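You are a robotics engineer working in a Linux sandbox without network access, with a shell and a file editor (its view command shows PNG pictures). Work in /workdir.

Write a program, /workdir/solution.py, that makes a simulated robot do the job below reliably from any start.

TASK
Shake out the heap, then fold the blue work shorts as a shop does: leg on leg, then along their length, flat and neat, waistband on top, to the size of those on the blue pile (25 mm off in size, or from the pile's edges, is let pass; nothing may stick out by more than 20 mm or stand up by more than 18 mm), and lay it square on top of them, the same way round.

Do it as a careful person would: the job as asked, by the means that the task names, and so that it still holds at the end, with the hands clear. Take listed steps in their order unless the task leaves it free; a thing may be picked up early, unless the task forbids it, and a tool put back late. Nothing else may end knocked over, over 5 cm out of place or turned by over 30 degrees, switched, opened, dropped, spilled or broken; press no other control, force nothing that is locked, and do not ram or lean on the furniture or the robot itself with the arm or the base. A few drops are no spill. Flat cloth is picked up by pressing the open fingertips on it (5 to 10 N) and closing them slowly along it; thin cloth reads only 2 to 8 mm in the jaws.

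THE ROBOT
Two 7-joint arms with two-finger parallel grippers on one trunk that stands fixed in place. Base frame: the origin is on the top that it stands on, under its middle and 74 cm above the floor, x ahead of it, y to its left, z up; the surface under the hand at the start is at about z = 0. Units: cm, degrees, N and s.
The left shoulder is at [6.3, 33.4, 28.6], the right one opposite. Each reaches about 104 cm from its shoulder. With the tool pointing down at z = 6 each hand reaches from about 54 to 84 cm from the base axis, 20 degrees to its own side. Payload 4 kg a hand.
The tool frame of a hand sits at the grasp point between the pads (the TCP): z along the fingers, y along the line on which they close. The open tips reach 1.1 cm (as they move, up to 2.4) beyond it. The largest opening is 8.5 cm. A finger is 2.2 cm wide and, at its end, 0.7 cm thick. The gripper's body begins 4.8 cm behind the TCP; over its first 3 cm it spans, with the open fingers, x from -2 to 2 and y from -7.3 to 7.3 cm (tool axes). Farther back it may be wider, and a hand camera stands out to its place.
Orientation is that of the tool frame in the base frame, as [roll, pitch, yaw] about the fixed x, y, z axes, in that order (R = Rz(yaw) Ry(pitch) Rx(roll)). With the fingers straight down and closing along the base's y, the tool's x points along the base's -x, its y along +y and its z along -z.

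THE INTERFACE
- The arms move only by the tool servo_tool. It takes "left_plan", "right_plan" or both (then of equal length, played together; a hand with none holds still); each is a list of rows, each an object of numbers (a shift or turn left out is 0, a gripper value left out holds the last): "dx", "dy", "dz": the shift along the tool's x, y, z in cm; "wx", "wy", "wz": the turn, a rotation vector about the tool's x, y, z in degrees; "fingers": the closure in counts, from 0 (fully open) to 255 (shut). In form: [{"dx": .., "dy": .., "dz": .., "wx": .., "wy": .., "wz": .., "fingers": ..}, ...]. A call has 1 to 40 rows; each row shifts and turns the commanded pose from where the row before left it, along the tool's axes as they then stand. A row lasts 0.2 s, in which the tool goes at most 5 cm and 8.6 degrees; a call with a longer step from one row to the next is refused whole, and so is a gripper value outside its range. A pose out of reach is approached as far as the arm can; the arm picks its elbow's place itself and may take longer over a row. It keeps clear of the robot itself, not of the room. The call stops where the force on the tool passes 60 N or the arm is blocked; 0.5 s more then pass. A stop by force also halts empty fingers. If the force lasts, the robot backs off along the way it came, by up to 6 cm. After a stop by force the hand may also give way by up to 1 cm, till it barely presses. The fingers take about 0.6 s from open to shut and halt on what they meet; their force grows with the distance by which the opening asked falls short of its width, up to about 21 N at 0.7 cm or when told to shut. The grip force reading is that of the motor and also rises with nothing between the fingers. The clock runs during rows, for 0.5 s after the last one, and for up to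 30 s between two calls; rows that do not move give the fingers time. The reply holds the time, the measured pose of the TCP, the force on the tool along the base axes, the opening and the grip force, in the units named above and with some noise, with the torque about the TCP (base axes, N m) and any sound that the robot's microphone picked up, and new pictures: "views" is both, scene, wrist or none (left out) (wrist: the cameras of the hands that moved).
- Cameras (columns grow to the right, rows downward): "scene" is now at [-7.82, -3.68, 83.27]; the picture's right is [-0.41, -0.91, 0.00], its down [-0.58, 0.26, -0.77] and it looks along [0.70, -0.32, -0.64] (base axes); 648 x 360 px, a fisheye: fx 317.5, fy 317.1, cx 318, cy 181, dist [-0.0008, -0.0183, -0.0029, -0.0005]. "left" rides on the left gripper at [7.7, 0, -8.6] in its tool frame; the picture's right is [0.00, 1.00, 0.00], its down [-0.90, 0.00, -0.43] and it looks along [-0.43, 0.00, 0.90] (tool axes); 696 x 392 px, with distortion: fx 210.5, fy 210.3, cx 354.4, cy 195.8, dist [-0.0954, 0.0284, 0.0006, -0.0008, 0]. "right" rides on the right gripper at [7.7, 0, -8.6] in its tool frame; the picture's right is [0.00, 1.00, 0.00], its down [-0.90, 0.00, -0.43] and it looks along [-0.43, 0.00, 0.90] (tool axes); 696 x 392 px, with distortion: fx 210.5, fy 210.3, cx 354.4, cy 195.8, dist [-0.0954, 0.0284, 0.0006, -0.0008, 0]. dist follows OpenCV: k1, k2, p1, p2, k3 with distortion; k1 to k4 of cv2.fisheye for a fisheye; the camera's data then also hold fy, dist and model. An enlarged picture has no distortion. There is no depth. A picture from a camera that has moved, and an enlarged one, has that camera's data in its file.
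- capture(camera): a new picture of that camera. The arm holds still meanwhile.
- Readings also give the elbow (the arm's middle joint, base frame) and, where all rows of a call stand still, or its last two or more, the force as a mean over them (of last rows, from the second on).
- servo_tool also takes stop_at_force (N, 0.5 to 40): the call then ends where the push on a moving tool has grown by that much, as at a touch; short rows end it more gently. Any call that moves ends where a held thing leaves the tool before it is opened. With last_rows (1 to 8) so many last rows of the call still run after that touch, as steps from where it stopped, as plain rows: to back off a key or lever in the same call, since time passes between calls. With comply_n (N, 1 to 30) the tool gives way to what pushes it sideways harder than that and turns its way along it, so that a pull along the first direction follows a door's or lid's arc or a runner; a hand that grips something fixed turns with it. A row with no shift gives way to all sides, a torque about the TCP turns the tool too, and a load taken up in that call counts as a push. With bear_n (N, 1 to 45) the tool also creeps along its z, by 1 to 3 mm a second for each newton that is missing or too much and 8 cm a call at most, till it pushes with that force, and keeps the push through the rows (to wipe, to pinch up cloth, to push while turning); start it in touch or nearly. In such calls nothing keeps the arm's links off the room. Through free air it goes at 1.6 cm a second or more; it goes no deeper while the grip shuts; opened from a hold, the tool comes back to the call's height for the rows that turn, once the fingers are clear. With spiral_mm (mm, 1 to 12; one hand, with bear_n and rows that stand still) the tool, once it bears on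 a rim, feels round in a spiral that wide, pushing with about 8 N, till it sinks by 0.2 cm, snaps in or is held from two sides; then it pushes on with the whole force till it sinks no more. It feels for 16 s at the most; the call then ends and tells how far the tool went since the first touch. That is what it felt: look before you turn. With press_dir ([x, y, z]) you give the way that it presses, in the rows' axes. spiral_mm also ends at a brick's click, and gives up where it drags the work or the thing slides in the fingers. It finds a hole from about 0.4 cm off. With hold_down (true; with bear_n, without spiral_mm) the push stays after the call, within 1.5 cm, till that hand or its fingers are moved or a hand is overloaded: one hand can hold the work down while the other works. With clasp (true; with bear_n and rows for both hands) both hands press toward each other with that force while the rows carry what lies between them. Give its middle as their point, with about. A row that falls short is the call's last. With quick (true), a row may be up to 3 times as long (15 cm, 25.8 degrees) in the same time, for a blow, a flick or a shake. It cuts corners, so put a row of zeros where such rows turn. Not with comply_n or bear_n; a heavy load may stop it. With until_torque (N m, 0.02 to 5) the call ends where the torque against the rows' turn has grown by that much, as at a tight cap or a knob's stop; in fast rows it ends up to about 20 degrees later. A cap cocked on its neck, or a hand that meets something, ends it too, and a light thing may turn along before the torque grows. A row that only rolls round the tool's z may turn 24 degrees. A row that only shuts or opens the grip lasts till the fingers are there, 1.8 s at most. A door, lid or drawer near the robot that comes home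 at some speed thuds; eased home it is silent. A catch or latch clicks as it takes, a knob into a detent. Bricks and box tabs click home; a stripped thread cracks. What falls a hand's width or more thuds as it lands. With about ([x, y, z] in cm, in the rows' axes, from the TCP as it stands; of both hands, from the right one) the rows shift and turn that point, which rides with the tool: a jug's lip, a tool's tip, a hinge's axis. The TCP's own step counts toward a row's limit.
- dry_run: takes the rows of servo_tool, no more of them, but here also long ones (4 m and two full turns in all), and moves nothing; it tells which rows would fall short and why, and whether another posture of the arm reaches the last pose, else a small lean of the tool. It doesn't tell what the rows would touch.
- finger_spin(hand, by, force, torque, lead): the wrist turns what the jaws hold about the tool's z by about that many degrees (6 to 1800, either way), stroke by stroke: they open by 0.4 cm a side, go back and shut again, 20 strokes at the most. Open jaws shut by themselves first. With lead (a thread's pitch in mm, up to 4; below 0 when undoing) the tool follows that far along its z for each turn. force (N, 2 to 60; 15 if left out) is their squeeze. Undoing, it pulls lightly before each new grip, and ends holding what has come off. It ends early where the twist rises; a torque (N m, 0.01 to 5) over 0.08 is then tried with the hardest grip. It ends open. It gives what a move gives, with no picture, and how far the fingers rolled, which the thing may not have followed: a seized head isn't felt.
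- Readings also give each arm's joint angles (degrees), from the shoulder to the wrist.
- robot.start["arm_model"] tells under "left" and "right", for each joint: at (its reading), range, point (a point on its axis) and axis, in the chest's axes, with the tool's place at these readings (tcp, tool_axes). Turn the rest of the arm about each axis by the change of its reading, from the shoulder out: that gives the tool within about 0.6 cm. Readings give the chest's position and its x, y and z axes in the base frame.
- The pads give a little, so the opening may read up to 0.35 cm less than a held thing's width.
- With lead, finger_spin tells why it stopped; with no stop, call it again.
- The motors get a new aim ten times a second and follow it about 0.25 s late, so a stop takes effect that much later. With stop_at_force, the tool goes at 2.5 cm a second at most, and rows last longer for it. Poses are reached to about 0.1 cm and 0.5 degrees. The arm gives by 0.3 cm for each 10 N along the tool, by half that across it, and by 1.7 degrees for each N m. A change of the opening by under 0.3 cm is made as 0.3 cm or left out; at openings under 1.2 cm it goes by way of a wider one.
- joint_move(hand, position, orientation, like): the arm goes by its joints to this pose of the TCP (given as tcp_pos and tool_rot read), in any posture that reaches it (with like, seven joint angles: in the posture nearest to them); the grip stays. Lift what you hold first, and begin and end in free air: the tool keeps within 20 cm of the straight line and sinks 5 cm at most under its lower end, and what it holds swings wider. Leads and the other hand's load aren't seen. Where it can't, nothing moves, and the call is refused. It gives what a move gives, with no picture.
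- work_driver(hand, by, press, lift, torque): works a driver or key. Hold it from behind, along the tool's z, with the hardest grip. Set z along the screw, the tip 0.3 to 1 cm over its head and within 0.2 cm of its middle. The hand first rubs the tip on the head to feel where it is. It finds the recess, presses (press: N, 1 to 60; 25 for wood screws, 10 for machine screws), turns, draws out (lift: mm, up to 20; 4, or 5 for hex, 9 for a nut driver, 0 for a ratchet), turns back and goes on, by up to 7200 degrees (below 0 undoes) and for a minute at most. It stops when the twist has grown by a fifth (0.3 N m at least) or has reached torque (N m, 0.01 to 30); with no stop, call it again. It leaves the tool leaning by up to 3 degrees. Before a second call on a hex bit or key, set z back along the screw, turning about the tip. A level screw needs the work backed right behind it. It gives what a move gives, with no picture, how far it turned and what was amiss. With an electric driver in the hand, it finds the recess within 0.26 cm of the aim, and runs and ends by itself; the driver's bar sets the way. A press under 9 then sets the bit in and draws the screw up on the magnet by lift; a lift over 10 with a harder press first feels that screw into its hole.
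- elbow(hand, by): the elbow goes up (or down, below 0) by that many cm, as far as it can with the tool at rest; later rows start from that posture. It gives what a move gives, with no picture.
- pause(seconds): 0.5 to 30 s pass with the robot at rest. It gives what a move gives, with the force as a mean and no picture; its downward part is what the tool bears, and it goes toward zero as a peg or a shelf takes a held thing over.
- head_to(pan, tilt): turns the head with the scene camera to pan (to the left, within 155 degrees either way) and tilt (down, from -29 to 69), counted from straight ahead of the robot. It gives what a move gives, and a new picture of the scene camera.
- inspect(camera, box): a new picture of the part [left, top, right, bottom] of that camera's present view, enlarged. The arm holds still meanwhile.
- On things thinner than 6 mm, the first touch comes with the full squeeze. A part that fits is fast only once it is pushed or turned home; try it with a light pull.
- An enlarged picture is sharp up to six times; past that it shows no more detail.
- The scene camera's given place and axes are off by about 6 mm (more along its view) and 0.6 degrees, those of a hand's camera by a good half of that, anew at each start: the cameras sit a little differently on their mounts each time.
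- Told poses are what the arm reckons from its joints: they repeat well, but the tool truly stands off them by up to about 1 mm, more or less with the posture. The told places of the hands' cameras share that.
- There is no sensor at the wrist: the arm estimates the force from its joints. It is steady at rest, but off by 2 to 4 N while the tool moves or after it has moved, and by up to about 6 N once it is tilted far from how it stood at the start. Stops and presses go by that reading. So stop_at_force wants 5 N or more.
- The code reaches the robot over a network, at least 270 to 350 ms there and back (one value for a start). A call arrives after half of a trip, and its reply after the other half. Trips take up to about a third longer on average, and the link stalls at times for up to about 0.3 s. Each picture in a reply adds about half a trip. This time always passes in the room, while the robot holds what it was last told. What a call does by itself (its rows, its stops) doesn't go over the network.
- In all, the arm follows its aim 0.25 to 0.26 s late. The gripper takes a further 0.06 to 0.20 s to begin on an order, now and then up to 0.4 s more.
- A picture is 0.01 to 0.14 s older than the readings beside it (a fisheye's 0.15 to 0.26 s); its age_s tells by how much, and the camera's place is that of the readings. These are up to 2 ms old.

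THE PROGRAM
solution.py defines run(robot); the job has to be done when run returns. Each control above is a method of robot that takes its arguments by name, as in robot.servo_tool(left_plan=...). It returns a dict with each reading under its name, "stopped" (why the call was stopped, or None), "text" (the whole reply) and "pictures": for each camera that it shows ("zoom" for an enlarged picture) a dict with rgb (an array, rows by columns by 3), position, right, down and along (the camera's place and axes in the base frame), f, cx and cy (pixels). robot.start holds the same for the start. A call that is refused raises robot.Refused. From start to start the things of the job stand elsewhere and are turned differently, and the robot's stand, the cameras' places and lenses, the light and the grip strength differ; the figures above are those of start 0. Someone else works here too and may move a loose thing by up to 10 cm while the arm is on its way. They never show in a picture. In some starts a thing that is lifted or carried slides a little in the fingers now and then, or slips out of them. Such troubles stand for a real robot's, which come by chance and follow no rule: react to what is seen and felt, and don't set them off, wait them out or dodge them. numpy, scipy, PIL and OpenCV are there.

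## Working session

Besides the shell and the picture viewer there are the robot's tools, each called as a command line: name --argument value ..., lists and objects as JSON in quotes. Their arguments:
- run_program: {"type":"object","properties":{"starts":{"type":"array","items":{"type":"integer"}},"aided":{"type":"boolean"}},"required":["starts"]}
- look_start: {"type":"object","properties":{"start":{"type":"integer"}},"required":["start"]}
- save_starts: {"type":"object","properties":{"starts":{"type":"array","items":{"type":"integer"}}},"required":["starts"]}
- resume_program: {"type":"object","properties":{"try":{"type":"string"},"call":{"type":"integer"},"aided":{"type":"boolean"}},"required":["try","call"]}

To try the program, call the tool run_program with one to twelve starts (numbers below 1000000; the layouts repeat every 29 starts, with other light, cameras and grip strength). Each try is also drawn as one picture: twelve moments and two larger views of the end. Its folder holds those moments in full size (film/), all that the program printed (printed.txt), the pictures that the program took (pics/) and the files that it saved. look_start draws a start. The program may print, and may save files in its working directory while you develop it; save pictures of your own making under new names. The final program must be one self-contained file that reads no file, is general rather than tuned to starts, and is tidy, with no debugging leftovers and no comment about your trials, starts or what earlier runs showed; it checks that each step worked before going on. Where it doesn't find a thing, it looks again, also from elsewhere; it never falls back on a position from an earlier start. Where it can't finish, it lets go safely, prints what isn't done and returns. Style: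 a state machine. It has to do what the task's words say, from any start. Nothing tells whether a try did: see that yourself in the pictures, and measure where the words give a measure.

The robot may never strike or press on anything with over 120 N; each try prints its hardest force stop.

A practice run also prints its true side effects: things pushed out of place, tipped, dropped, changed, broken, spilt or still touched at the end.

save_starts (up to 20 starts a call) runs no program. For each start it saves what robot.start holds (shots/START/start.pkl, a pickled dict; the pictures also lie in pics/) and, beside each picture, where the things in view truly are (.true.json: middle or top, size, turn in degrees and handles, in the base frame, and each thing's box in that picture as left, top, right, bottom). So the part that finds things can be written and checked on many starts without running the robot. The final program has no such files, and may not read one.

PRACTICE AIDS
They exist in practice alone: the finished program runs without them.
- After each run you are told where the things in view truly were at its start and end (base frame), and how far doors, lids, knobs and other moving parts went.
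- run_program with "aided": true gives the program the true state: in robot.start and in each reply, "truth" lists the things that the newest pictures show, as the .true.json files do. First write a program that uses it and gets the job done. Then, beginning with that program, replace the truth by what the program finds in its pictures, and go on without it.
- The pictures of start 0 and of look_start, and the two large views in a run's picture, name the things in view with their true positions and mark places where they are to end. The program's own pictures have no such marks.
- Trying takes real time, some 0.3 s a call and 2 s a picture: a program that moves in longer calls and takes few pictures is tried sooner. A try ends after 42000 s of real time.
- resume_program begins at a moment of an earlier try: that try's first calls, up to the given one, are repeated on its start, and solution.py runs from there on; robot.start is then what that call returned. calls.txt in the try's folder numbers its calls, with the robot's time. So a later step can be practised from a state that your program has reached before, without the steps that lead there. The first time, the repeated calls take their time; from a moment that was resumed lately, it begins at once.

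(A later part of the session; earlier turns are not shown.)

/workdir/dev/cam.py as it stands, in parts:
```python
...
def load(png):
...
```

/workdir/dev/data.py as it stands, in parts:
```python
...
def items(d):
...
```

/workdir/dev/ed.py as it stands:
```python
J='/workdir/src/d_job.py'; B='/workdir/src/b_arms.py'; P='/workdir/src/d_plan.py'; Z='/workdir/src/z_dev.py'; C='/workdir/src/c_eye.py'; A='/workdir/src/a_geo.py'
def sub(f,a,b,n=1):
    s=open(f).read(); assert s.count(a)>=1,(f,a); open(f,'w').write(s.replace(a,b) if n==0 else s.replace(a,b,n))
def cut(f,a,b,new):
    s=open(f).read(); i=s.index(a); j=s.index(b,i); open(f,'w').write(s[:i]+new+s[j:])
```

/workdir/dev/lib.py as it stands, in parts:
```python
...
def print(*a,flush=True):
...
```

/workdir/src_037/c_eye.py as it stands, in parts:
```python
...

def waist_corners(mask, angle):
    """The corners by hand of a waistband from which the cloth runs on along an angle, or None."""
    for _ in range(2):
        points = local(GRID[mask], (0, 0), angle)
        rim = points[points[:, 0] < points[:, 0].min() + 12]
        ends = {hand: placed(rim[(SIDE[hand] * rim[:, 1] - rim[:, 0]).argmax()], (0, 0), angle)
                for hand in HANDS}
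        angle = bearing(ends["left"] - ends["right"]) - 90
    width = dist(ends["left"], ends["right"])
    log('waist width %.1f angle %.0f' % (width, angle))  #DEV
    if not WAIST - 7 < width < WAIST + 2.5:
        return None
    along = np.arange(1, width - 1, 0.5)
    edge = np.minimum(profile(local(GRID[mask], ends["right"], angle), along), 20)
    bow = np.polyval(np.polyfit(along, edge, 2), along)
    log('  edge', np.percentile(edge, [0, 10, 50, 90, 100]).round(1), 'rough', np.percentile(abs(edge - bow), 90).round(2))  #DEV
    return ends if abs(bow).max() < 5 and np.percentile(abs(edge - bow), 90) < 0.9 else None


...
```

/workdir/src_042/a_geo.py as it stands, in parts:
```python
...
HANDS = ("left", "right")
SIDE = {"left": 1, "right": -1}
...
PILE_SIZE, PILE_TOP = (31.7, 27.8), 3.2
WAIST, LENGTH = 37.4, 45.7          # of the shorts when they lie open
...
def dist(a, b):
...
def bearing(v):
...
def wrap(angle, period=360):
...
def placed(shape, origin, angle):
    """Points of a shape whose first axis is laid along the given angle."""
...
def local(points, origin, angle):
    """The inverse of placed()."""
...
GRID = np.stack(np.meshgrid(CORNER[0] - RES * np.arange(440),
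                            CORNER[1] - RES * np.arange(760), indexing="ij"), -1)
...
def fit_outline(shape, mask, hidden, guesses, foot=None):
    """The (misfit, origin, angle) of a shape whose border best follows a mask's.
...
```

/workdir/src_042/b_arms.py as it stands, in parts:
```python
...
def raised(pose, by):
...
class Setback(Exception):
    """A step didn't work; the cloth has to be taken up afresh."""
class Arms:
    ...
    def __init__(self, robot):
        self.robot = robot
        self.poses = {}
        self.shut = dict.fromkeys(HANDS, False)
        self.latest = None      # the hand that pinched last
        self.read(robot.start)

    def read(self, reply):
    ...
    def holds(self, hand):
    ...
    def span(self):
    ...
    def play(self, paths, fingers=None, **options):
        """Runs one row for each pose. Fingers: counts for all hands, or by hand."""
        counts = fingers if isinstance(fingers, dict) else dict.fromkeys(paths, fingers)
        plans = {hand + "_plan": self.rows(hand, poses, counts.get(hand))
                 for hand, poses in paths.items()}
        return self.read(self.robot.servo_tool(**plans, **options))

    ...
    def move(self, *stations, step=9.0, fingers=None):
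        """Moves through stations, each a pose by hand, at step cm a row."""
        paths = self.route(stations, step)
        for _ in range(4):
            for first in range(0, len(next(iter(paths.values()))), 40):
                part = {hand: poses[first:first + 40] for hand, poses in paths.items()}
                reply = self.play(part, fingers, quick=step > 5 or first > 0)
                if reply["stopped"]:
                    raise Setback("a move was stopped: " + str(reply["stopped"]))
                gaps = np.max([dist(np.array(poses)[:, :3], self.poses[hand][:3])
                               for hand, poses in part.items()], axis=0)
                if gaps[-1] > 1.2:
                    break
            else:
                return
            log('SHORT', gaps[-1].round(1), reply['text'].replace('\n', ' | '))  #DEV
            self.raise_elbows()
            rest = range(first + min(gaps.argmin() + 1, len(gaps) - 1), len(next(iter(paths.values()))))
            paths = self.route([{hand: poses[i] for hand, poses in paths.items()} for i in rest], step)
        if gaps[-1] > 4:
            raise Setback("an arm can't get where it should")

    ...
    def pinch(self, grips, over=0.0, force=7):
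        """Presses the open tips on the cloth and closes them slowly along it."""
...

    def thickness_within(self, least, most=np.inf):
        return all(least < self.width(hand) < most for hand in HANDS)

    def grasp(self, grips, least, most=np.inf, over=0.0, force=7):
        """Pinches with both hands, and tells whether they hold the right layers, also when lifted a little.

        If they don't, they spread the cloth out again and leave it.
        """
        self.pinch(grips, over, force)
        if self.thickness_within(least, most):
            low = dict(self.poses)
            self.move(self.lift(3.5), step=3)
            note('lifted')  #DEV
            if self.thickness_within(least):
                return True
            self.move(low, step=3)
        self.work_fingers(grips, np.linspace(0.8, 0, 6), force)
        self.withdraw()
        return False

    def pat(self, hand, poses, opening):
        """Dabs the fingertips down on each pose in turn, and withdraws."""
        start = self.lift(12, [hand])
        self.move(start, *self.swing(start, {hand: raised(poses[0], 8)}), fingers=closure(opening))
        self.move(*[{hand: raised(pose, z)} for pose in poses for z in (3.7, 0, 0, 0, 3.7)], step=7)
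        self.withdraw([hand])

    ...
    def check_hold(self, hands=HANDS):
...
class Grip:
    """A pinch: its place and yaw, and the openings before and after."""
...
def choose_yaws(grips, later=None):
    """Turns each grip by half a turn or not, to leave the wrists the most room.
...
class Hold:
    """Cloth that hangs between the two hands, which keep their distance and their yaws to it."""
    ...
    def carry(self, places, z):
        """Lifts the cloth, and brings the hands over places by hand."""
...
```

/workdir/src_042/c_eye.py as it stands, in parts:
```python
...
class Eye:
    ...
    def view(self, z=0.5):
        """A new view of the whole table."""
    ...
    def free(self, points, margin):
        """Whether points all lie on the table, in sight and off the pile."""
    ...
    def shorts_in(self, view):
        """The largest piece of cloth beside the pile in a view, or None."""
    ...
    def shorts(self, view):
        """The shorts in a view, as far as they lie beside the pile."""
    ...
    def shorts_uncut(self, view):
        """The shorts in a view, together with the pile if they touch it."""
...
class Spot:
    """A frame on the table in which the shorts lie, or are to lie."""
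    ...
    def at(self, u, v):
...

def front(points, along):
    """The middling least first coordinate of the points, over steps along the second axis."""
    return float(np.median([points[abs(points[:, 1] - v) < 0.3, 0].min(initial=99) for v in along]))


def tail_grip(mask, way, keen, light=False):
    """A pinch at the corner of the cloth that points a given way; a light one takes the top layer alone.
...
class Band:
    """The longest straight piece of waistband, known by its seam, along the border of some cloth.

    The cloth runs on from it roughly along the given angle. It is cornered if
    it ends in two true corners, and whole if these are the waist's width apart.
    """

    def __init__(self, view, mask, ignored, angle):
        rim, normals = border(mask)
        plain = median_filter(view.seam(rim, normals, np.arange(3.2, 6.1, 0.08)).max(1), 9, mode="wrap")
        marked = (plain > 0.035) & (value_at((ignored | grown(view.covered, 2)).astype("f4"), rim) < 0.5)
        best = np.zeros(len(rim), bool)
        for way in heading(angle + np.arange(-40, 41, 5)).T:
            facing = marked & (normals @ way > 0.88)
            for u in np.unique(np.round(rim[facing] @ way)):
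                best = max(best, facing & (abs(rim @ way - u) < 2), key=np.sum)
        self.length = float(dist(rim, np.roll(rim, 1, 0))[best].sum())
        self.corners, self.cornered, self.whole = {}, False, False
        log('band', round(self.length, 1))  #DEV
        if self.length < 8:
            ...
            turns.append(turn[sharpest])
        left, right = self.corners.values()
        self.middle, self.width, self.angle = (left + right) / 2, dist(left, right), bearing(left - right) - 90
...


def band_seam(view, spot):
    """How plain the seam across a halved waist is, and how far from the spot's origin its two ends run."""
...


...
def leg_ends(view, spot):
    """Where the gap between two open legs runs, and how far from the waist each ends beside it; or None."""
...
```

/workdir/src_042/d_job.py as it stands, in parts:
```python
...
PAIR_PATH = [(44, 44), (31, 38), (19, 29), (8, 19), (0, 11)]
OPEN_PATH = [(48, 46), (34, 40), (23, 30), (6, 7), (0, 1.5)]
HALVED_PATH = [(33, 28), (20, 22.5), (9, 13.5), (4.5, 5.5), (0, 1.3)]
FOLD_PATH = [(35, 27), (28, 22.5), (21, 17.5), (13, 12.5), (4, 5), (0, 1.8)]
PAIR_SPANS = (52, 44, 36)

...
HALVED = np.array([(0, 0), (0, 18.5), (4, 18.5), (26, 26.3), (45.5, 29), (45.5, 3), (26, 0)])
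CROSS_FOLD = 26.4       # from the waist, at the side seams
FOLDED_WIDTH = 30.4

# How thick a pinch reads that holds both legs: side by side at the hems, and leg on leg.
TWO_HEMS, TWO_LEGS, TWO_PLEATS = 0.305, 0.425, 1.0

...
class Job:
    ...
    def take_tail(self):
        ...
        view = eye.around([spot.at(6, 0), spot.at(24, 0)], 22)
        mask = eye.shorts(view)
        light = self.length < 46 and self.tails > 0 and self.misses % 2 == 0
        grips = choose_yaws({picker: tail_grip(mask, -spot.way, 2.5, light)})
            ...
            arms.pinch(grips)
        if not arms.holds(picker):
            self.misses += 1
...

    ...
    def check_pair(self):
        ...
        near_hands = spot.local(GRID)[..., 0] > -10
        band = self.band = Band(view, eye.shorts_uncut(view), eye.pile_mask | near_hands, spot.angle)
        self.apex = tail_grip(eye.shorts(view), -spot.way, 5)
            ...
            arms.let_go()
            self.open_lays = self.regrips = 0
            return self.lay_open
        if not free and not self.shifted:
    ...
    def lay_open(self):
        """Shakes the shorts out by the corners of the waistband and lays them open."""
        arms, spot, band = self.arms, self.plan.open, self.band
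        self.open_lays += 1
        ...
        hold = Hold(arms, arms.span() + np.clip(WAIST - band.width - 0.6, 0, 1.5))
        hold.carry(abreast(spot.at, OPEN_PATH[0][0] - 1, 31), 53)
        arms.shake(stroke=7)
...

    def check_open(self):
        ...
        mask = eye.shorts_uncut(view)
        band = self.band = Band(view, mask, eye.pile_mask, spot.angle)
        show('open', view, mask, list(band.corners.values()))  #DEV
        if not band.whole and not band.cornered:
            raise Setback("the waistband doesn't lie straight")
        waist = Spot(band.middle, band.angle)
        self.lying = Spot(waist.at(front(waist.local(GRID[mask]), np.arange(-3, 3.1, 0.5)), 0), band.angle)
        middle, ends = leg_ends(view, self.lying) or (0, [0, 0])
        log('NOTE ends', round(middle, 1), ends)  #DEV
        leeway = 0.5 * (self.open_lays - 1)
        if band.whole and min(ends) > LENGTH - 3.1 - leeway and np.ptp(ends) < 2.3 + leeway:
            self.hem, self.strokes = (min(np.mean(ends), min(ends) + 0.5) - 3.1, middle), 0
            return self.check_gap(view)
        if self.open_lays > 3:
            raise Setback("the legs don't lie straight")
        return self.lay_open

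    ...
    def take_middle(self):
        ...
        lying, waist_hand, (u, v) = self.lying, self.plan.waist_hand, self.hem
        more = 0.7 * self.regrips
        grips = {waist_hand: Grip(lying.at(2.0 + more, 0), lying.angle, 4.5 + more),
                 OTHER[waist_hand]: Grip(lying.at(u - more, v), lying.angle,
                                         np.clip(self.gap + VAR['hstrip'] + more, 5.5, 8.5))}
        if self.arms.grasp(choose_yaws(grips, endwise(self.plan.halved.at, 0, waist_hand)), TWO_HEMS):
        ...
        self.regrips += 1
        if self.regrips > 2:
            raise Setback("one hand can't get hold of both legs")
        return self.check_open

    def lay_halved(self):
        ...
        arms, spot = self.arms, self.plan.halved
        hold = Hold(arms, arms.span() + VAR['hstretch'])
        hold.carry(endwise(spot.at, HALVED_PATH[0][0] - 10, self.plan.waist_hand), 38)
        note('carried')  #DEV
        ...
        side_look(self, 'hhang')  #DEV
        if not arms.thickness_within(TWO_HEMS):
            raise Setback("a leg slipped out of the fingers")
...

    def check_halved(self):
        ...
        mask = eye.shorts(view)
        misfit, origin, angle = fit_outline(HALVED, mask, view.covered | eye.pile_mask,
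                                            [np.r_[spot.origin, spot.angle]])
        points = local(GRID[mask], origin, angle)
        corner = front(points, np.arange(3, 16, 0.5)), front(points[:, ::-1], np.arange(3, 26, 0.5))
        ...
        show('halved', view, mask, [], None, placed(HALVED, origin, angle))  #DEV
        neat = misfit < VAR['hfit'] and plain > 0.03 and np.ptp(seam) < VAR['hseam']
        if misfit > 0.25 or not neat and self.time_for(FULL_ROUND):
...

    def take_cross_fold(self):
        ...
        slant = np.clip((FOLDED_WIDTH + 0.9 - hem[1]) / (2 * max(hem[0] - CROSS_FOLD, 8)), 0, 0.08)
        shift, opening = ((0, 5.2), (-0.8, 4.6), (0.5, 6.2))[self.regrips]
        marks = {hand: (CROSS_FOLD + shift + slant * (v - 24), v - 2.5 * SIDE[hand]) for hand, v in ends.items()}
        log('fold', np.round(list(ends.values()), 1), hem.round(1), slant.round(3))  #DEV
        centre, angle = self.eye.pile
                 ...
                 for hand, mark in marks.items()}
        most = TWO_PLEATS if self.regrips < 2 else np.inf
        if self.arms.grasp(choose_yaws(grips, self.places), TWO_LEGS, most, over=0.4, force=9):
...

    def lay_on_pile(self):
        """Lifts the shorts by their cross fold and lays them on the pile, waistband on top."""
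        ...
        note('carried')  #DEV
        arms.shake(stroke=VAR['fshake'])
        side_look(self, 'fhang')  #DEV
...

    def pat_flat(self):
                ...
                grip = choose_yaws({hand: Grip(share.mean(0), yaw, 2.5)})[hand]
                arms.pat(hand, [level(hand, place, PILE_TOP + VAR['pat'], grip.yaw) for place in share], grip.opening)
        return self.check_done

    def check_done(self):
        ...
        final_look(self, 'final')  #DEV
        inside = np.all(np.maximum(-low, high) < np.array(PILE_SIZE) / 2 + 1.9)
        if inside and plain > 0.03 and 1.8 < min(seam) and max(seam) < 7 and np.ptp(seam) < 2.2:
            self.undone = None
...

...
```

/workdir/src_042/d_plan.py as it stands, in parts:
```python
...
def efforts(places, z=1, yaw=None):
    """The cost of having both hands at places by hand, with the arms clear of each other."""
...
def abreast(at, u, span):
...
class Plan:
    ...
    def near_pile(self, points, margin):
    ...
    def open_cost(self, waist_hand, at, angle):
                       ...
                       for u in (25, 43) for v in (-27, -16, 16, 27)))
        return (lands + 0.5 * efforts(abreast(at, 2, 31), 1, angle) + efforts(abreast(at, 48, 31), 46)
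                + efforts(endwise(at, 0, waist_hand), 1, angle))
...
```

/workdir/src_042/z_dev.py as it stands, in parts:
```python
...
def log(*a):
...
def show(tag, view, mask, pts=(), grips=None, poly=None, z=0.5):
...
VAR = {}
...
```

```bash
cd /workdir; grep -h "SETBACK" runs/04[0-2]*/log.txt runs/039*/log.txt | sort | uniq -c | sort -rn; grep -H "FINAL\|NOTE done" runs/042*/log.txt | sed 's/, /,/g; s/runs.042_//; s/.log.txt//' | cut -c1-260; ls runs/042_start11; cat runs/042_start11/printed.txt | head -30
```

```text
     11 SETBACK the shorts aren't where they were laid
     10 SETBACK it found no way there; nothing moved
      8 SETBACK the waistband doesn't lie straight
      8 SETBACK leg doesn't lie on leg
      2 SETBACK a move was stopped: stopped in row 3 (right hand): the held thing left the tool; the commanded pose is now the measured one
      1 SETBACK an arm can't get where it should
      1 SETBACK a move was stopped: stopped in row 9 (left hand): the held thing left the tool; the commanded pose is now the measured one
      1 SETBACK a move was stopped: stopped in row 7 (right hand): the arm was blocked (hand on the other arm); the commanded pose is now the measured one
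      1 SETBACK a move was stopped: stopped in row 14 (right hand): the arm was blocked; the commanded pose is now the measured one
      1 SETBACK a move was stopped: stopped in row 1 (right hand): the arm was blocked; the commanded pose is now the measured one
      1 SETBACK a move was stopped: stopped in row 1 (left hand): the force on the tool passed its limit at 73 N (the readings are from after the stop); the commanded pose is now the measured one
start1:FINAL placed own [[15.2,5.3],[15.5,2.2],[3.2,12.4],[2.5,14.3],[-12.4,15.5]] z [3.4,3.3,5.9,4.6] top 6.8 quad [[-15.6,-9.9],[12.5,-13.9],[16.3,4.7],[-13.4,15.5]]
start10:FINAL placed own [[14.5,2.5],[14.6,-0.1],[3.0,12.5],[-0.2,14.4],[-16.3,13.4]] z [4.7,4.8,4.3,3.3] top 7.6 quad [[11.2,-14.2],[15.3,2.9],[-16.3,13.4],[-16.6,-10.1]]
start10:NOTE done [-16.6 -13.5] [16.2 14.5] seam [0.087 5.18  3.42 ]
start10:FINAL final own [[14.8,2.8],[15.3,0.8],[3.0,12.9],[-0.1,14.3],[-16.5,13.5]] z [4.3,4.4,3.7,3.1] top 6.1 quad [[-16.9,-10.2],[11.9,-14.0],[15.9,3.3],[-16.5,13.5]]
start11:FINAL placed own [[10.4,-1.3],[13.2,2.9],[1.7,15.1],[2.2,11.6],[-14.7,13.7]] z [3.4,4.4,4.9,4.8] top 7.6 quad [[-15.0,-12.4],[11.1,-14.7],[14.1,2.6],[-15.1,14.6]]
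start11:NOTE done [-15.7 -15.3] [14.3 14.8] seam [0.098 4.54  4.38 ]
start11:FINAL final own [[10.1,-1.4],[12.4,5.1],[1.6,14.9],[1.7,11.8],[-15.5,13.5]] z [3.5,4.1,4.1,4.4] top 6.8 quad [[-15.4,-13.9],[11.1,-15.9],[13.4,4.6],[-16.2,13.8]]
start16:FINAL placed own [[11.6,6.4],[14.5,3.5],[4.0,12.5],[-0.1,12.9],[-13.6,13.0]] z [3.7,3.7,4.0,4.4] top 7.7 quad [[-15.5,-11.8],[12.9,-13.1],[12.9,6.4],[-14.3,13.3]]
start16:NOTE done [-16.2 -14. ] [15.8 13.8] seam [0.08 5.34 2.94]
start16:FINAL final own [[11.4,6.8],[15.1,3.3],[2.9,13.3],[-0.1,13.0],[-16.0,12.9]] z [3.6,3.8,3.1,3.4] top 6.2 quad [[-15.4,-12.8],[13.2,-13.1],[12.7,6.7],[-15.9,13.2]]
start18:FINAL placed own [[12.8,2.3],[14.0,1.2],[5.1,12.4],[1.6,13.4],[-12.8,14.0]] z [6.0,4.7,5.3,3.2] top 7.2 quad [[-15.7,-11.5],[13.3,-14.3],[13.6,3.2],[-12.9,14.6]]
start18:NOTE done [-15.5 -14.8] [14.6 13.7] seam [0.072 5.18  5.18 ]
start18:FINAL final own [[13.7,2.9],[14.0,1.4],[4.5,12.1],[1.7,13.4],[-13.6,13.8]] z [4.7,3.7,5.5,3.0] top 6.2 quad [[-15.6,-12.4],[13.3,-14.9],[14.9,2.7],[-14.4,14.0]]
start19:FINAL placed own [[14.2,1.3],[13.8,3.0],[3.3,10.5],[3.9,9.3],[-12.8,12.0]] z [4.7,6.3,3.3,6.6] top 7.6 quad [[14.2,-15.1],[14.8,2.5],[-13.2,12.0],[-14.4,-13.7]]
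start19:NOTE done [-15.1 -15.5] [15.9 13.5] seam [0.129 5.18  4.54 ]
start19:FINAL final own [[14.4,1.0],[14.1,2.8],[3.5,10.5],[4.1,9.1],[-13.4,11.7]] z [3.9,4.8,3.4,5.7] top 5.9 quad [[13.2,-16.7],[15.3,2.3],[-14.3,11.7],[-14.0,-15.1]]
start4:FINAL placed own [[15.7,2.9],[14.8,-1.5],[5.2,12.9],[4.6,14.1],[-12.9,14.5]] z [3.8,3.4,5.5,3.8] top 6.9 quad [[14.4,-14.7],[16.6,2.1],[-12.9,14.5],[-14.7,-11.2]]
start4:NOTE done [-15.2 -15.8] [15.8 15.1] seam [0.083 3.9   3.9  ]
start4:FINAL final own [[15.8,3.1],[15.1,-0.4],[5.6,12.8],[4.8,14.0],[-12.9,14.5]] z [3.4,3.3,4.8,3.5] top 5.9 quad [[14.4,-15.4],[16.8,2.3],[-12.9,14.5],[-13.8,-12.7]]
start9:FINAL placed own [[13.6,4.1],[16.8,0.2],[5.5,11.5],[0.6,10.8],[-12.1,12.9]] z [4.5,2.8,4.0,3.5] top 7.7 quad [[11.9,-15.6],[17.2,0.2],[-13.1,12.9],[-16.6,-10.0]]
start9:NOTE done [-17.1 -13.2] [16.6 15.9] seam [0.019 1.5   1.98 ]
start9:FINAL final own [[13.4,4.4],[16.4,0.3],[-0.3,15.6],[0.2,11.6],[-13.3,13.6]] z [4.2,2.1,5.5,3.3] top 8.6 quad [[14.5,-9.5],[14.4,4.1],[-15.9,14.4],[-16.5,-8.5]]
calls.txt
film
film.png
log.txt
pics
printed.txt
solution.py
v01_tail.jpg
v02_pair.jpg
v03_pair.jpg
v04_pair.jpg
v05_pair.jpg
v06_pair.jpg
v07_tail.jpg
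v08_pair.jpg
v09_pair.jpg
v10_whang.jpg
v11_open.jpg
v12_gap.jpg
v13_gap.jpg
v14_hhang.jpg
v15_halved.jpg
v16_halved.jpg
v17_halved.jpg
v18_fhang.jpg
v19_placed.jpg
v20_done.jpg
v21_final.jpg
The shorts lie folded on the pile.
```

```bash
cd /workdir; python3 dev/mont.py 4 380 runs/042_start{10,11,16,18,19,4,9}/v*_done.jpg; grep -h "it found no way\|blocked" runs/04*/log.txt runs/039*/log.txt -l | head; grep -l "it found no way" runs/*/log.txt; grep -l "blocked" runs/0[34]*/log.txt
```

```text
runs/039_start16/log.txt
runs/039_start19/log.txt
runs/038_start19/log.txt
runs/038_start25/log.txt
runs/039_start19/log.txt
runs/035_start10/log.txt
runs/035_start17/log.txt
runs/037_start1/log.txt
runs/039_start16/log.txt
runs/039_start19/log.txt
```

View /workdir/dev/m.png

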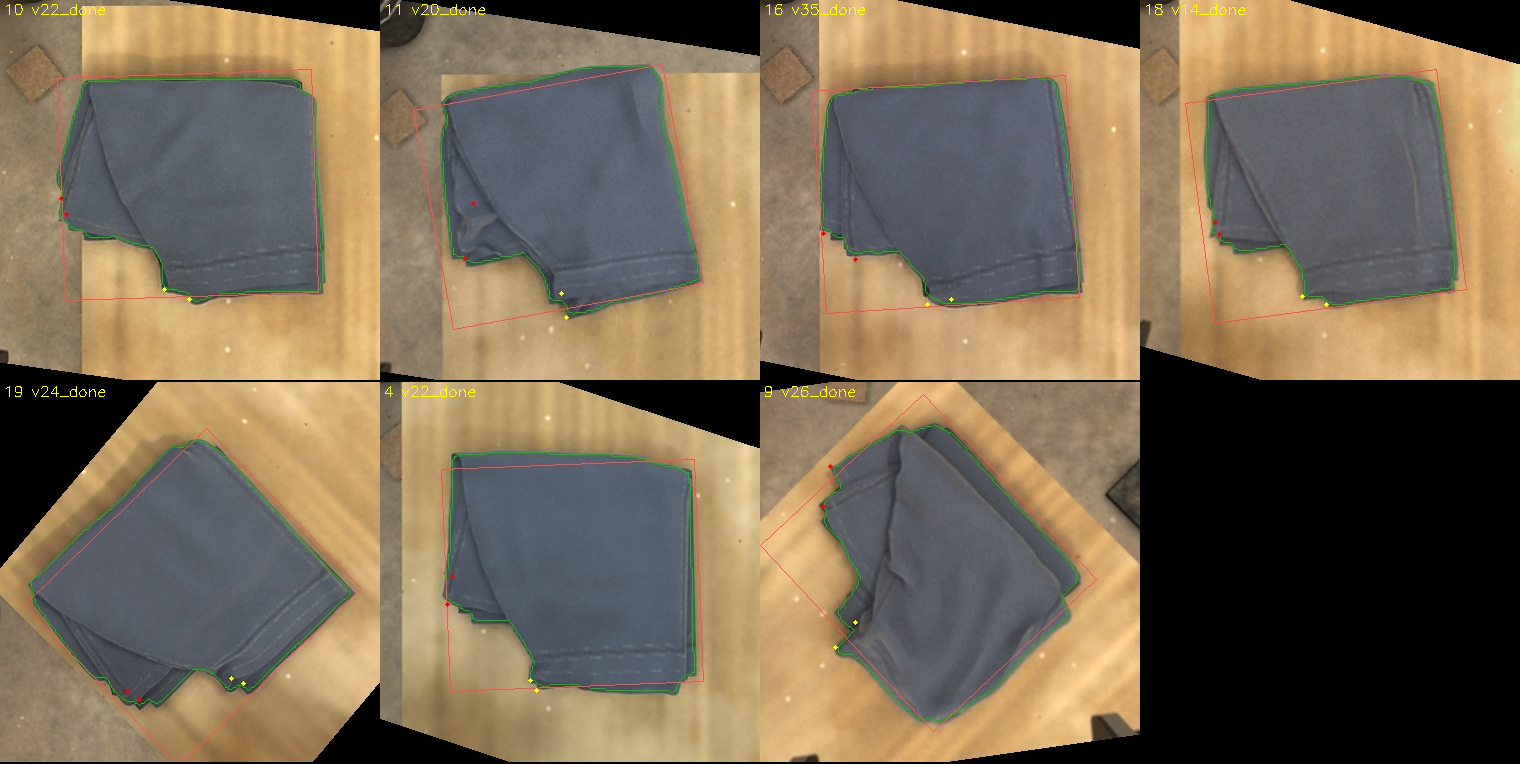

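```bash
cd /workdir; cat > /tmp/e7.py <<'E'
exec(open('/workdir/dev/ed.py').read())
# --- A: corners of the laid waist
sub(C,'''def band_seam(view, spot):''','''def waist_corners(mask, spot):
    """The corners by hand of a waistband that was let go at a spot's origin; or None."""
    points, corners = spot.local(GRID[mask]), {}
    for hand in HANDS:
        near = points[dist(points, (-1.3, SIDE[hand] * (WAIST / 2 - 0.5))) < 4]
        if not len(near):
            return None
        corners[hand] = spot.at(*near[(near @ (-1, SIDE[hand])).argmax()])
    return corners


def band_seam(view, spot):''')
cut(C,'''    The cloth runs on from it roughly along the given angle. It is cornered''','''    """

    def __init__(self, view, mask, ignored''','''    The cloth runs on from it roughly along the given angle. It is whole if it
    ends in corners that are the waist's width apart.
''')
sub(C,'self.corners, self.cornered, self.whole = {}, False, False','self.corners, self.whole = {}, False')
cut(C,'''        left, right = self.corners.values()''','''

def waist_corners''','''        self.middle, self.angle, width = between(self.corners)
        least = WAIST - (3.1 if min(turns) > 48 else 1.1)
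        self.whole = self.length > 20 and least < width < WAIST + 2.6
        log('  width %.1f turns %s off %.0f whole %s' % (width, np.round(turns), wrap(self.angle - angle), self.whole))  #DEV
''')
sub(C,'''def front(points, along):''','''def between(corners):
    """The middle of the line between corners by hand, the angle that is square to it, and its length."""
    left, right = corners["left"], corners["right"]
    return (left + right) / 2, bearing(left - right) - 90, dist(left, right)


def front(points, along):''')
sub(J,'''            self.open_lays = self.regrips = 0
''','''            self.corners, self.open_lays, self.regrips = band.corners, 0, 0
''')
sub(J,'band = self.band = Band(view, eye.shorts_uncut(view), eye.pile_mask | near_hands','band = Band(view, eye.shorts_uncut(view), eye.pile_mask | near_hands')
cut(J,'''        arms, spot, band = self.arms, self.plan.open, self.band''','''        hold.carry(abreast(spot.at, OPEN_PATH''','''        arms, spot, (middle, angle, width) = self.arms, self.plan.open, between(self.corners)
        self.open_lays += 1
        grips = {hand: Grip(placed((2.3, SIDE[hand] * (width / 2 - 1.9)), middle, angle), angle + 90, 4.6)
                 for hand in HANDS}
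        arms.pinch(choose_yaws(grips, abreast(spot.at, 2, 31)))
        arms.check_hold()
        hold = Hold(arms, arms.span() + np.clip(WAIST - width - 0.6, 0, 1.5))
''')
cut(J,'''        band = self.band = Band(view, mask, eye.pile_mask, spot.angle)''','''            self.hem, self.strokes =''','''        band = Band(view, mask, eye.pile_mask, spot.angle)
        self.corners = band.corners if band.whole else waist_corners(mask, spot)
        show('open', view, mask, list((self.corners or {}).values()))  #DEV
        if self.corners is None:
            raise Setback("the waistband isn't where it was laid")
        middle, angle, width = between(self.corners)
        edge = front(local(GRID[mask], middle, angle), np.arange(-3, 3.1, 0.5))
        self.lying = Spot(placed((edge, 0), middle, angle), angle)
        middle, ends = leg_ends(view, self.lying) or (0, [0, 0])
        log('NOTE ends', round(middle, 1), ends, 'w %.1f' % width)  #DEV
        leeway = 0.5 * (self.open_lays - 1)
        straight = band.length > 20 and abs(width - WAIST) < 2.8 + leeway
        if straight and min(ends) > LENGTH - 3.1 - leeway and np.ptp(ends) < 2.3 + leeway:
            self.slack = np.clip(LENGTH - 1.2 - np.mean(ends), 0, 1.2)
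''')
sub(J,'''raise Setback("the legs don't lie straight")''','''raise Setback("the shorts won't lie straight")''')
sub(J,"arms.span() + VAR['hstretch']","arms.span() + 0.7 + self.slack")
# --- B
sub(J,'OPEN_PATH = [(48, 46), (34, 40), (23, 30), (6, 7), (0, 1.5)]','OPEN_PATH = [(50, 46.5), (38, 40), (26, 30), (8, 7), (0, 1.5)]')
sub(P,'''        return (lands + 0.5 * efforts(abreast(at, 2, 31), 1, angle) + efforts(abreast(at, 48, 31), 46)''','''        lands += sum(2 * self.near_pile(at(u, v), 3) for u in (0, 4, 7) for v in (-16.5, 16.5))
        return (lands + 0.5 * efforts(abreast(at, 2, 31), 1, angle) + efforts(abreast(at, OPEN_PATH[0][0], 31), 46)''')
# --- C, D
cut(J,'''        misfit, origin, angle = fit_outline(HALVED''','''        points = local(GRID[mask], origin, angle)''','''        guesses = [np.r_[spot.at(u, v), spot.angle + turn]
                   for u, v, turn in itertools.product((-3, 0, 3), (-4, -1, 2), (-6, 0, 6))]
        misfit, origin, angle = fit_outline(HALVED, mask, view.covered | eye.pile_mask, guesses)
''')
sub(J,"neat = misfit < VAR['hfit'] and plain > 0.03 and np.ptp(seam) < VAR['hseam']","neat = misfit < 0.13 and plain > 0.03 and np.ptp(seam) < 1.9")
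sub(J,'''        shift, opening = ((0, 5.2), (-0.8, 4.6), (0.5, 6.2))[self.regrips]
        marks = {hand: (CROSS_FOLD + shift + slant * (v - 24), v - 2.5 * SIDE[hand]) for hand, v in ends.items()}
''','''        inset, opening = FOLD_PINCHES[self.regrips]
        marks = {hand: (CROSS_FOLD + slant * (v - 24), v - inset * SIDE[hand]) for hand, v in ends.items()}
''')
cut(J,'''        most = TWO_PLEATS if''','''    def lay_on_pile''','''        if self.arms.grasp(choose_yaws(grips, self.places), TWO_LEGS, over=0.4, force=9):
            return self.lay_on_pile
        self.regrips += 1
        if self.regrips == len(FOLD_PINCHES):
            self.doubled = True
            raise Setback("the hands can't get hold of both legs")
        return self.take_cross_fold

''')
sub(J,'TWO_HEMS, TWO_LEGS, TWO_PLEATS = 0.305, 0.425, 1.0','TWO_HEMS, TWO_LEGS = 0.305, 0.425')
sub(J,'''CROSS_FOLD = 26.4       # from the waist, at the side seams
''','''CROSS_FOLD = 26.0       # from the waist, at the side seams
FOLD_PINCHES = [(3.0, 5.2), (4.5, 5.8), (6.0, 6.6)]     # try by try: inset from the fold's ends, and opening
''')
cut(B,'''    def thickness_within''','''    def grasp''','''    def both_hold(self, thickness):
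        return all(self.width(hand) > thickness for hand in HANDS)

''')
sub(B,'def grasp(self, grips, least, most=np.inf, over=0.0, force=7):','def grasp(self, grips, thickness, over=0.0, force=7):')
sub(B,'tells whether they hold the right layers,','tells whether they hold that thickness,')
sub(B,'self.thickness_within(least, most)','self.both_hold(thickness)'); sub(B,'self.thickness_within(least)','self.both_hold(thickness)')
sub(J,'arms.thickness_within(','arms.both_hold(',0)
# --- E
sub(B,'''                if reply["stopped"]:
                    raise Setback("a move was stopped: " + str(reply["stopped"]))
                gaps''','''                self.check_stop(reply)
                gaps''')
sub(B,'''                if gaps[-1] > 1.2:
''','''                if gaps[-1] > 1.2 or reply["stopped"]:
''')
sub(B,'''        if reply["stopped"]:
            raise Setback("the shaking was stopped: " + str(reply["stopped"]))
''','''        self.check_stop(reply)

    def check_stop(self, reply):
        """A stop is harmless only if it is for cloth that left a hand, and no hand has lost its hold by that."""
        if reply["stopped"]:
            log('STOP', reply['stopped'])  #DEV
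            if "left the tool" not in reply["stopped"]:
                raise Setback("a move was stopped: " + reply["stopped"])
            self.check_hold([hand for hand in HANDS if hand in self.holding])
''')
sub(B,'''        counts = fingers if isinstance(fingers, dict) else dict.fromkeys(paths, fingers)
''','''        counts = fingers if isinstance(fingers, dict) else dict.fromkeys(paths, fingers)
        self.holding = [hand for hand in HANDS if self.holds(hand) and counts.get(hand) is None]
''')
sub(B,'self.check_hold([hand for hand in HANDS if hand in self.holding])','self.check_hold(self.holding)')
sub(B,'''        self.latest = None      # the hand that pinched last
''','''        self.latest = None      # the hand that pinched last
        self.holding = []       # the hands that should have held on through the last rows
''')
# --- F
cut(J,'''        mask = eye.shorts(view)
        light =''','''        if not arms.holds(picker):''','''        mask = eye.shorts_in(view)
        if mask is not None:
            light = self.length < 46 and self.tails > 0 and self.misses % 2 == 0
            grips = choose_yaws({picker: tail_grip(mask, -spot.way, 2.5, light)})
            show('tail', view, mask, [], grips)  #DEV
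            if eye.free(grips[picker].place, 2):
                arms.pinch(grips)
''')
# --- H
sub(J,'''        if self.regrips > 2:
            raise Setback("one hand can't get hold of both legs")
        return self.check_open
''','''        if self.regrips > 3:
            raise Setback("one hand can't get hold of both legs")
        return self.take_middle if self.regrips % 2 else self.check_open
''')
sub(J,"more = 0.7 * self.regrips","more = 0.9 * (self.regrips % 2) + 0.4 * (self.regrips // 2)")
sub(J,"VAR['hstrip']","5.2"); sub(J,"VAR['fshake']","5"); sub(J,"VAR['pat']","0.15")
# --- J
sub(J,'HALVED_PATH = [(33, 28), (20, 22.5),','HALVED_PATH = [(31, 32), (27, 27), (20, 22.5),')
sub(J,'HALVED_PATH[0][0] - 10','HALVED_PATH[0][0] - 8')
# --- K
sub(B,'''        self.move(*[{hand: raised(pose, z)} for pose in poses for z in (3.7, 0, 0, 0, 3.7)], step=7)
''','''        self.move(*[{hand: raised(pose, z)} for pose in poses for z in (6.5, 3.2, 0, 0, 0, 4, 6.5)], step=7)
''')
# --- L
sub(J,'np.array(PILE_SIZE) / 2 + 1.9)','np.array(PILE_SIZE) / 2 + 2.3)')
sub(J,'if inside and plain > 0.03 and 1.8 < min(seam) and max(seam) < 7 and np.ptp(seam) < 2.2:','if inside and plain > 0.03 and 1.8 < min(seam) and max(seam) < 7.3 and np.ptp(seam) < 3:')
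# --- M
sub(J,'PAIR_SPANS = (52, 44, 36)','PAIR_SPANS = (52, 44)')
E
python3 /tmp/e7.py; grep -n "pile " runs/042*/log.txt | grep -v show | awk '{print $1,$2,$3,$4,$5,$6}' | sed 's/runs.042_//; s/.log.txt//' | head -100
```

```text
start0:4:pile 0.08 [ 68.1 -14.4] 55.6
start0:10:pile 0.081 [ 68.1 -14.4] 55.6
start0:75:pile 1.0 [0. 0.] 0.0 
start0:114:pile 1.0 [0. 0.] 0.0 
start0:144:pile 0.155 [ 69.4 -19.5] 49.8
start0:147:pile 0.721 [63.2 0.4] -173.2 
start0:177:pile 1.0 [0. 0.] 0.0 
start1:4:pile 0.071 [50.3 20.2] 104.2 
start1:10:pile 0.071 [50.3 20.2] 104.2 
start1:131:pile 1.0 [0. 0.] 0.0 
start1:261:pile 0.094 [50.4 19.8] 104.2 
start10:6:pile 0.09 [58.5 25.7] 92.7 
start10:12:pile 1.0 [0. 0.] 0.0 
start10:52:pile 0.127 [58.5 28. ] 92.1
start10:156:pile 0.098 [58.5 25.3] 91.9 
start11:6:pile 0.096 [66. 24.1] 101.1 
start11:12:pile 1.0 [0. 0.] 0.0 
start11:76:pile 1.0 [0. 0.] 0.0 
start11:133:pile 0.111 [66. 23.7] 100.7 
start11:141:pile 0.11 [66. 23.7] 100.5 
start11:149:pile 0.11 [66. 23.6] 100.4 
start13:4:pile 0.067 [46.3 19.7] 85.5 
start13:10:pile 0.067 [46.3 19.7] 85.2 
start13:60:pile 0.443 [43.7 9. ] -96.6
start13:61:pile 1.0 [0. 0.] 0.0 
start13:74:pile 0.064 [46.3 19.7] 85.4 
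start13:82:pile 0.063 [46.3 19.7] 85.4 
start13:90:pile 0.063 [46.3 19.7] 85.5 
start13:98:pile 0.063 [46.3 19.7] 85.3 
start13:106:pile 0.063 [46.3 19.7] 85.4 
start13:116:pile 0.064 [46.2 19.7] 85.4 
start13:126:pile 0.063 [46.3 19.7] 85.4 
start13:136:pile 0.063 [46.3 19.7] 85.4 
start13:146:pile 0.063 [46.3 19.7] 85.4 
start13:156:pile 0.062 [46.3 19.7] 85.3 
start13:166:pile 0.064 [46.2 19.7] 85.6 
start16:4:pile 0.069 [56.9 22.9] 93.9 
start16:10:pile 1.0 [0. 0.] 0.0 
start16:18:pile 0.069 [56.9 22.9] 94.0 
start16:115:pile 0.099 [56.9 22.4] 93.4 
start16:130:pile 1.0 [0. 0.] 0.0 
start16:179:pile 1.0 [0. 0.] 0.0 
start16:229:pile 0.092 [56.9 22.5] 93.6 
start18:4:pile 0.063 [55.2 19.8] 96.8 
start18:10:pile 0.065 [55.2 19.8] 96.8 
start18:18:pile 0.065 [55.2 19.8] 96.7 
start18:64:pile 0.094 [55.7 19.3] 97.6 
start18:73:pile 0.094 [55.7 19.3] 97.6 
start18:81:pile 0.094 [55.7 19.3] 97.6 
start19:4:pile 0.051 [31.7 58.1] 43.8 
start19:10:pile 0.047 [31.7 58. ] 44.0
start19:18:pile 1.0 [0. 0.] 0.0 
start19:94:pile 0.04 [31.7 58.1] 44.0 
start19:152:pile 0.38 [22.6 51.2] -138.8 
start19:153:pile 0.057 [29.6 60.8] 134.2 
start4:4:pile 0.068 [53.3 17.3] 91.1 
start4:10:pile 0.07 [53.4 17.4] 90.8 
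start4:43:pile 0.079 [54.2 17.3] 91.2 
start4:85:pile 0.079 [54.5 17. ] 92.1
start4:135:pile 0.126 [54.9 16.6] 92.3 
start4:143:pile 0.126 [54.8 16.5] 92.4 
start4:151:pile 0.126 [54.8 16.5] 92.3 
start6:6:pile 0.071 [54.9 18.7] 92.3 
start6:12:pile 0.071 [54.9 18.7] 92.2 
start6:20:pile 0.072 [54.9 18.7] 92.3 
start6:103:pile 0.071 [54.9 18.7] 92.2 
start6:199:pile 1.0 [0. 0.] 0.0 
start8:6:pile 0.073 [63.5 21.2] 103.2 
start8:12:pile 0.072 [63.5 21.2] 103.3 
start8:106:pile 0.106 [63.6 20.7] 102.6 
start8:129:pile 0.072 [63.5 21.2] 103.3 
start8:137:pile 0.072 [63.5 21.2] 103.3 
start8:199:pile 1.0 [0. 0.] 0.0 
start9:4:pile 0.082 [ 72.5 -23.1] 43.9
start9:10:pile 1.0 [0. 0.] 0.0 
start9:34:pile 1.0 [0. 0.] 0.0 
start9:42:pile 0.086 [ 72.5 -23.2] 43.8
start9:92:pile 1.0 [0. 0.] 0.0 
start9:170:pile 0.118 [ 72.2 -23.8] 42.9
```

```bash
cd /workdir; grep -n "pile\|^plan" runs/042_start19/log.txt | cut -c1-200; python3 -c "
import pickle; P=pickle.load(open('dev/piles.pkl','rb')); print(P[19],P[25])"; python3 dev/mont.py 3 500 runs/042_start19/pics/005_scene.png runs/042_start19/v*_pile.jpg
```

```text
4:pile 0.051 [31.7 58.1] 43.8
5:plan right ([29.0, -8.0], 70.0, 1.0) ([29.0, 26.0], -80.0, 3.0) ([76.0, 26.0], 5.0, 4.7) ([28.0, 3.0], 45.0, 8.0) ([41.0, -9.0], 40.0, 2.4)
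10:pile 0.047 [31.7 58. ] 44.0
18:pile 1.0 [0. 0.] 0.0
94:pile 0.04 [31.7 58.1] 44.0
152:pile 0.38 [22.6 51.2] -138.8
153:pile 0.057 [29.6 60.8] 134.2
154:show pile t 477.1 cpu 9527 | l [39.9,56.0,26.0,-0.1,-0.1,-0.1] F[0,0,1] w8.49 J[-27,15,9,93,-3,72,37] | r [39.9,-55.9,26.0,0.1,-0.2,-0.0] F[0,0,1] w3.53 J[-17,16,22,93,-6,72,41]
160:== lay_on_pile
(28.7, 59.5, 135.0) (28.9, 52.7, 150.0)
```

View /workdir/dev/m.png

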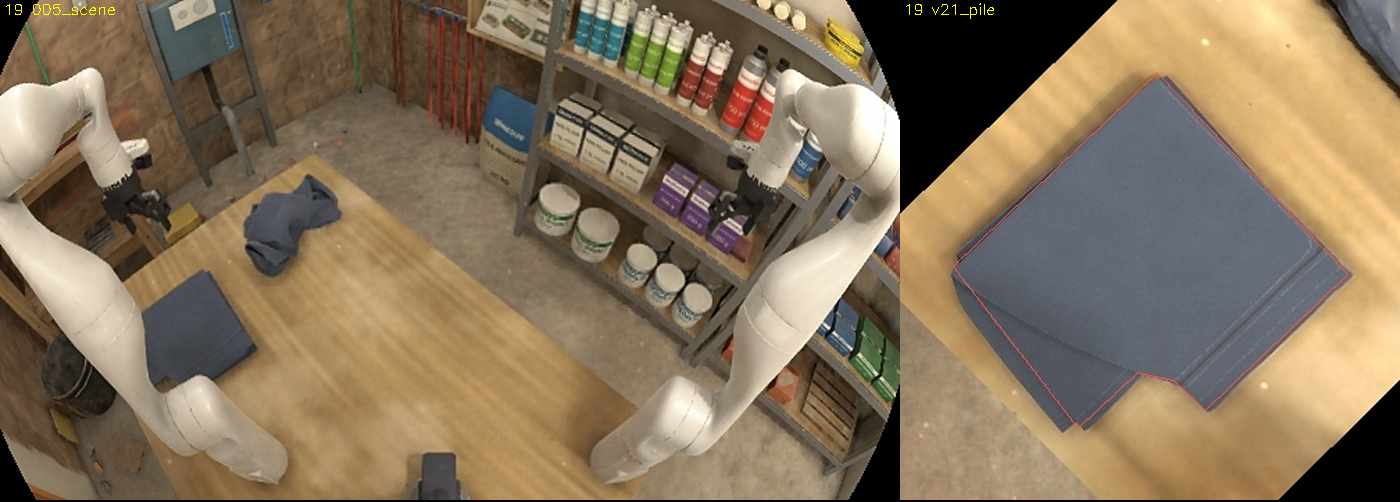

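```bash
cd /workdir; grep -H "NOTE halved" runs/042*/log.txt runs/039*/log.txt | sed 's/runs.//; s/.log.txt//' ; python3 dev/mont.py 5 330 runs/042_start{0,1,13,9,16,8}/v*_h{hang,alved}.jpg
```

```text
042_start0:NOTE halved 0.299 [ 27.1 -20.8] 13.2 area 1043 seam [0.092 3.42  5.82 ]
042_start1:NOTE halved 0.139 [ 21.  -10.6] -39.3 area 1118 seam [0.095 4.38  3.1  ]
042_start1:NOTE halved 0.068 [ 17.9 -17.2] -31.3 area 1148 seam [0.087 5.5   4.22 ]
042_start10:NOTE halved 0.038 [ 22.2 -12.2] -39.7 area 1093 seam [0.077 5.5   4.54 ]
042_start11:NOTE halved 0.053 [22.9 -7.1] -50.5 area 1071 seam [0.123 4.38  4.22 ]
042_start11:NOTE halved 0.056 [22.8 -7.3] -49.7 area 1052 seam [0.12 3.9  4.86]
042_start11:NOTE halved 0.062 [23.1 -6.9] -50.4 area 1050 seam [0.121 3.74  5.18 ]
042_start13:NOTE halved 0.120 [20.2 -7.9] -42.4 area 1142 seam [0.128 3.74  4.06 ]
042_start16:NOTE halved 0.103 [ 20.1 -14.9] -39.5 area 1199 seam [0.083 5.18  3.58 ]
042_start16:NOTE halved 1.549 [ 12.7 -32.6] -52.1 area 1169 seam [ 0.  11.9 11.9]
042_start16:NOTE halved 0.085 [ 20.8 -14.8] -37.7 area 1174 seam [0.092 5.02  3.74 ]
042_start18:NOTE halved 0.096 [ 21.6 -11.4] -40.2 area 1203 seam [0.091 5.34  4.54 ]
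042_start18:NOTE halved 0.100 [ 22.8 -11.1] -39.8 area 1156 seam [0.288 1.66  1.66 ]
042_start18:NOTE halved 0.107 [ 23.2 -11.1] -40.4 area 1153 seam [0.306 1.66  1.66 ]
042_start19:NOTE halved 0.102 [ 43.6 -10.4] 41.8 area 1188 seam [0.11 3.58 5.98]
042_start4:NOTE halved 0.094 [ 22.2 -12.8] -38.4 area 1184 seam [0.101 5.02  4.54 ]
042_start4:NOTE halved 0.116 [ 22.4 -12.9] -38.4 area 1156 seam [0.1  4.86 5.02]
042_start4:NOTE halved 0.120 [ 22.4 -13. ] -38.2 area 1150 seam [0.098 4.86  4.86 ]
042_start8:NOTE halved 0.062 [21.8 -8. ] -47.7 area 1118 seam [0.113 3.74  3.74 ]
042_start8:NOTE halved 1.438 [ -3.4 -40.7] -20.2 area 1109 seam [ 0.  11.9 11.9]
042_start9:NOTE halved 0.183 [ 33.1 -25.7] 34.1 area 1211 seam [0.394 4.38  3.58 ]
042_start9:NOTE halved 0.087 [ 40.7 -29.1] 42.7 area 1184 seam [0.076 5.18  4.38 ]
039_start0:NOTE halved 0.236 [ 24.2 -15.4] 17.6 area 1183 seam [0.323 3.42  4.06 ]
039_start10:NOTE halved 0.081 [ 21.2 -14.1] -35.6 area 1181 seam [0.116 3.9   4.86 ]
039_start13:NOTE halved 0.144 [21.4 -9.4] -40.8 area 1108 seam [0.135 4.06  4.7  ]
039_start16:NOTE halved 0.173 [24.5 -4.5] -49.0 area 1208 seam [0.24 3.42 2.46]
039_start18:NOTE halved 0.184 [25.2 -4.9] -50.1 area 1222 seam [0.014 1.5   1.98 ]
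039_start18:NOTE halved 0.173 [24.8 -5.7] -47.7 area 1202 seam [0.023 1.66  1.66 ]
039_start19:NOTE halved 0.110 [39.8 -6. ] 32.6 area 1113 seam [0.108 2.94  5.02 ]
039_start2:NOTE halved 0.104 [ 21.4 -12.6] -38.1 area 1197 seam [0.128 3.58  4.22 ]
039_start21:NOTE halved 0.103 [20.4 -5.2] -53.0 area 1209 seam [0.119 4.06  3.9  ]
039_start3:NOTE halved 0.058 [ 21.3 -11.1] -39.4 area 1143 seam [0.099 2.94  4.54 ]
039_start5:NOTE halved 0.107 [ 21.3 -15.4] -24.0 area 1217 seam [0.103 3.9   4.7  ]
039_start7:NOTE halved 0.084 [21.9 -9.4] -44.1 area 1186 seam [0.114 3.9   4.06 ]
```

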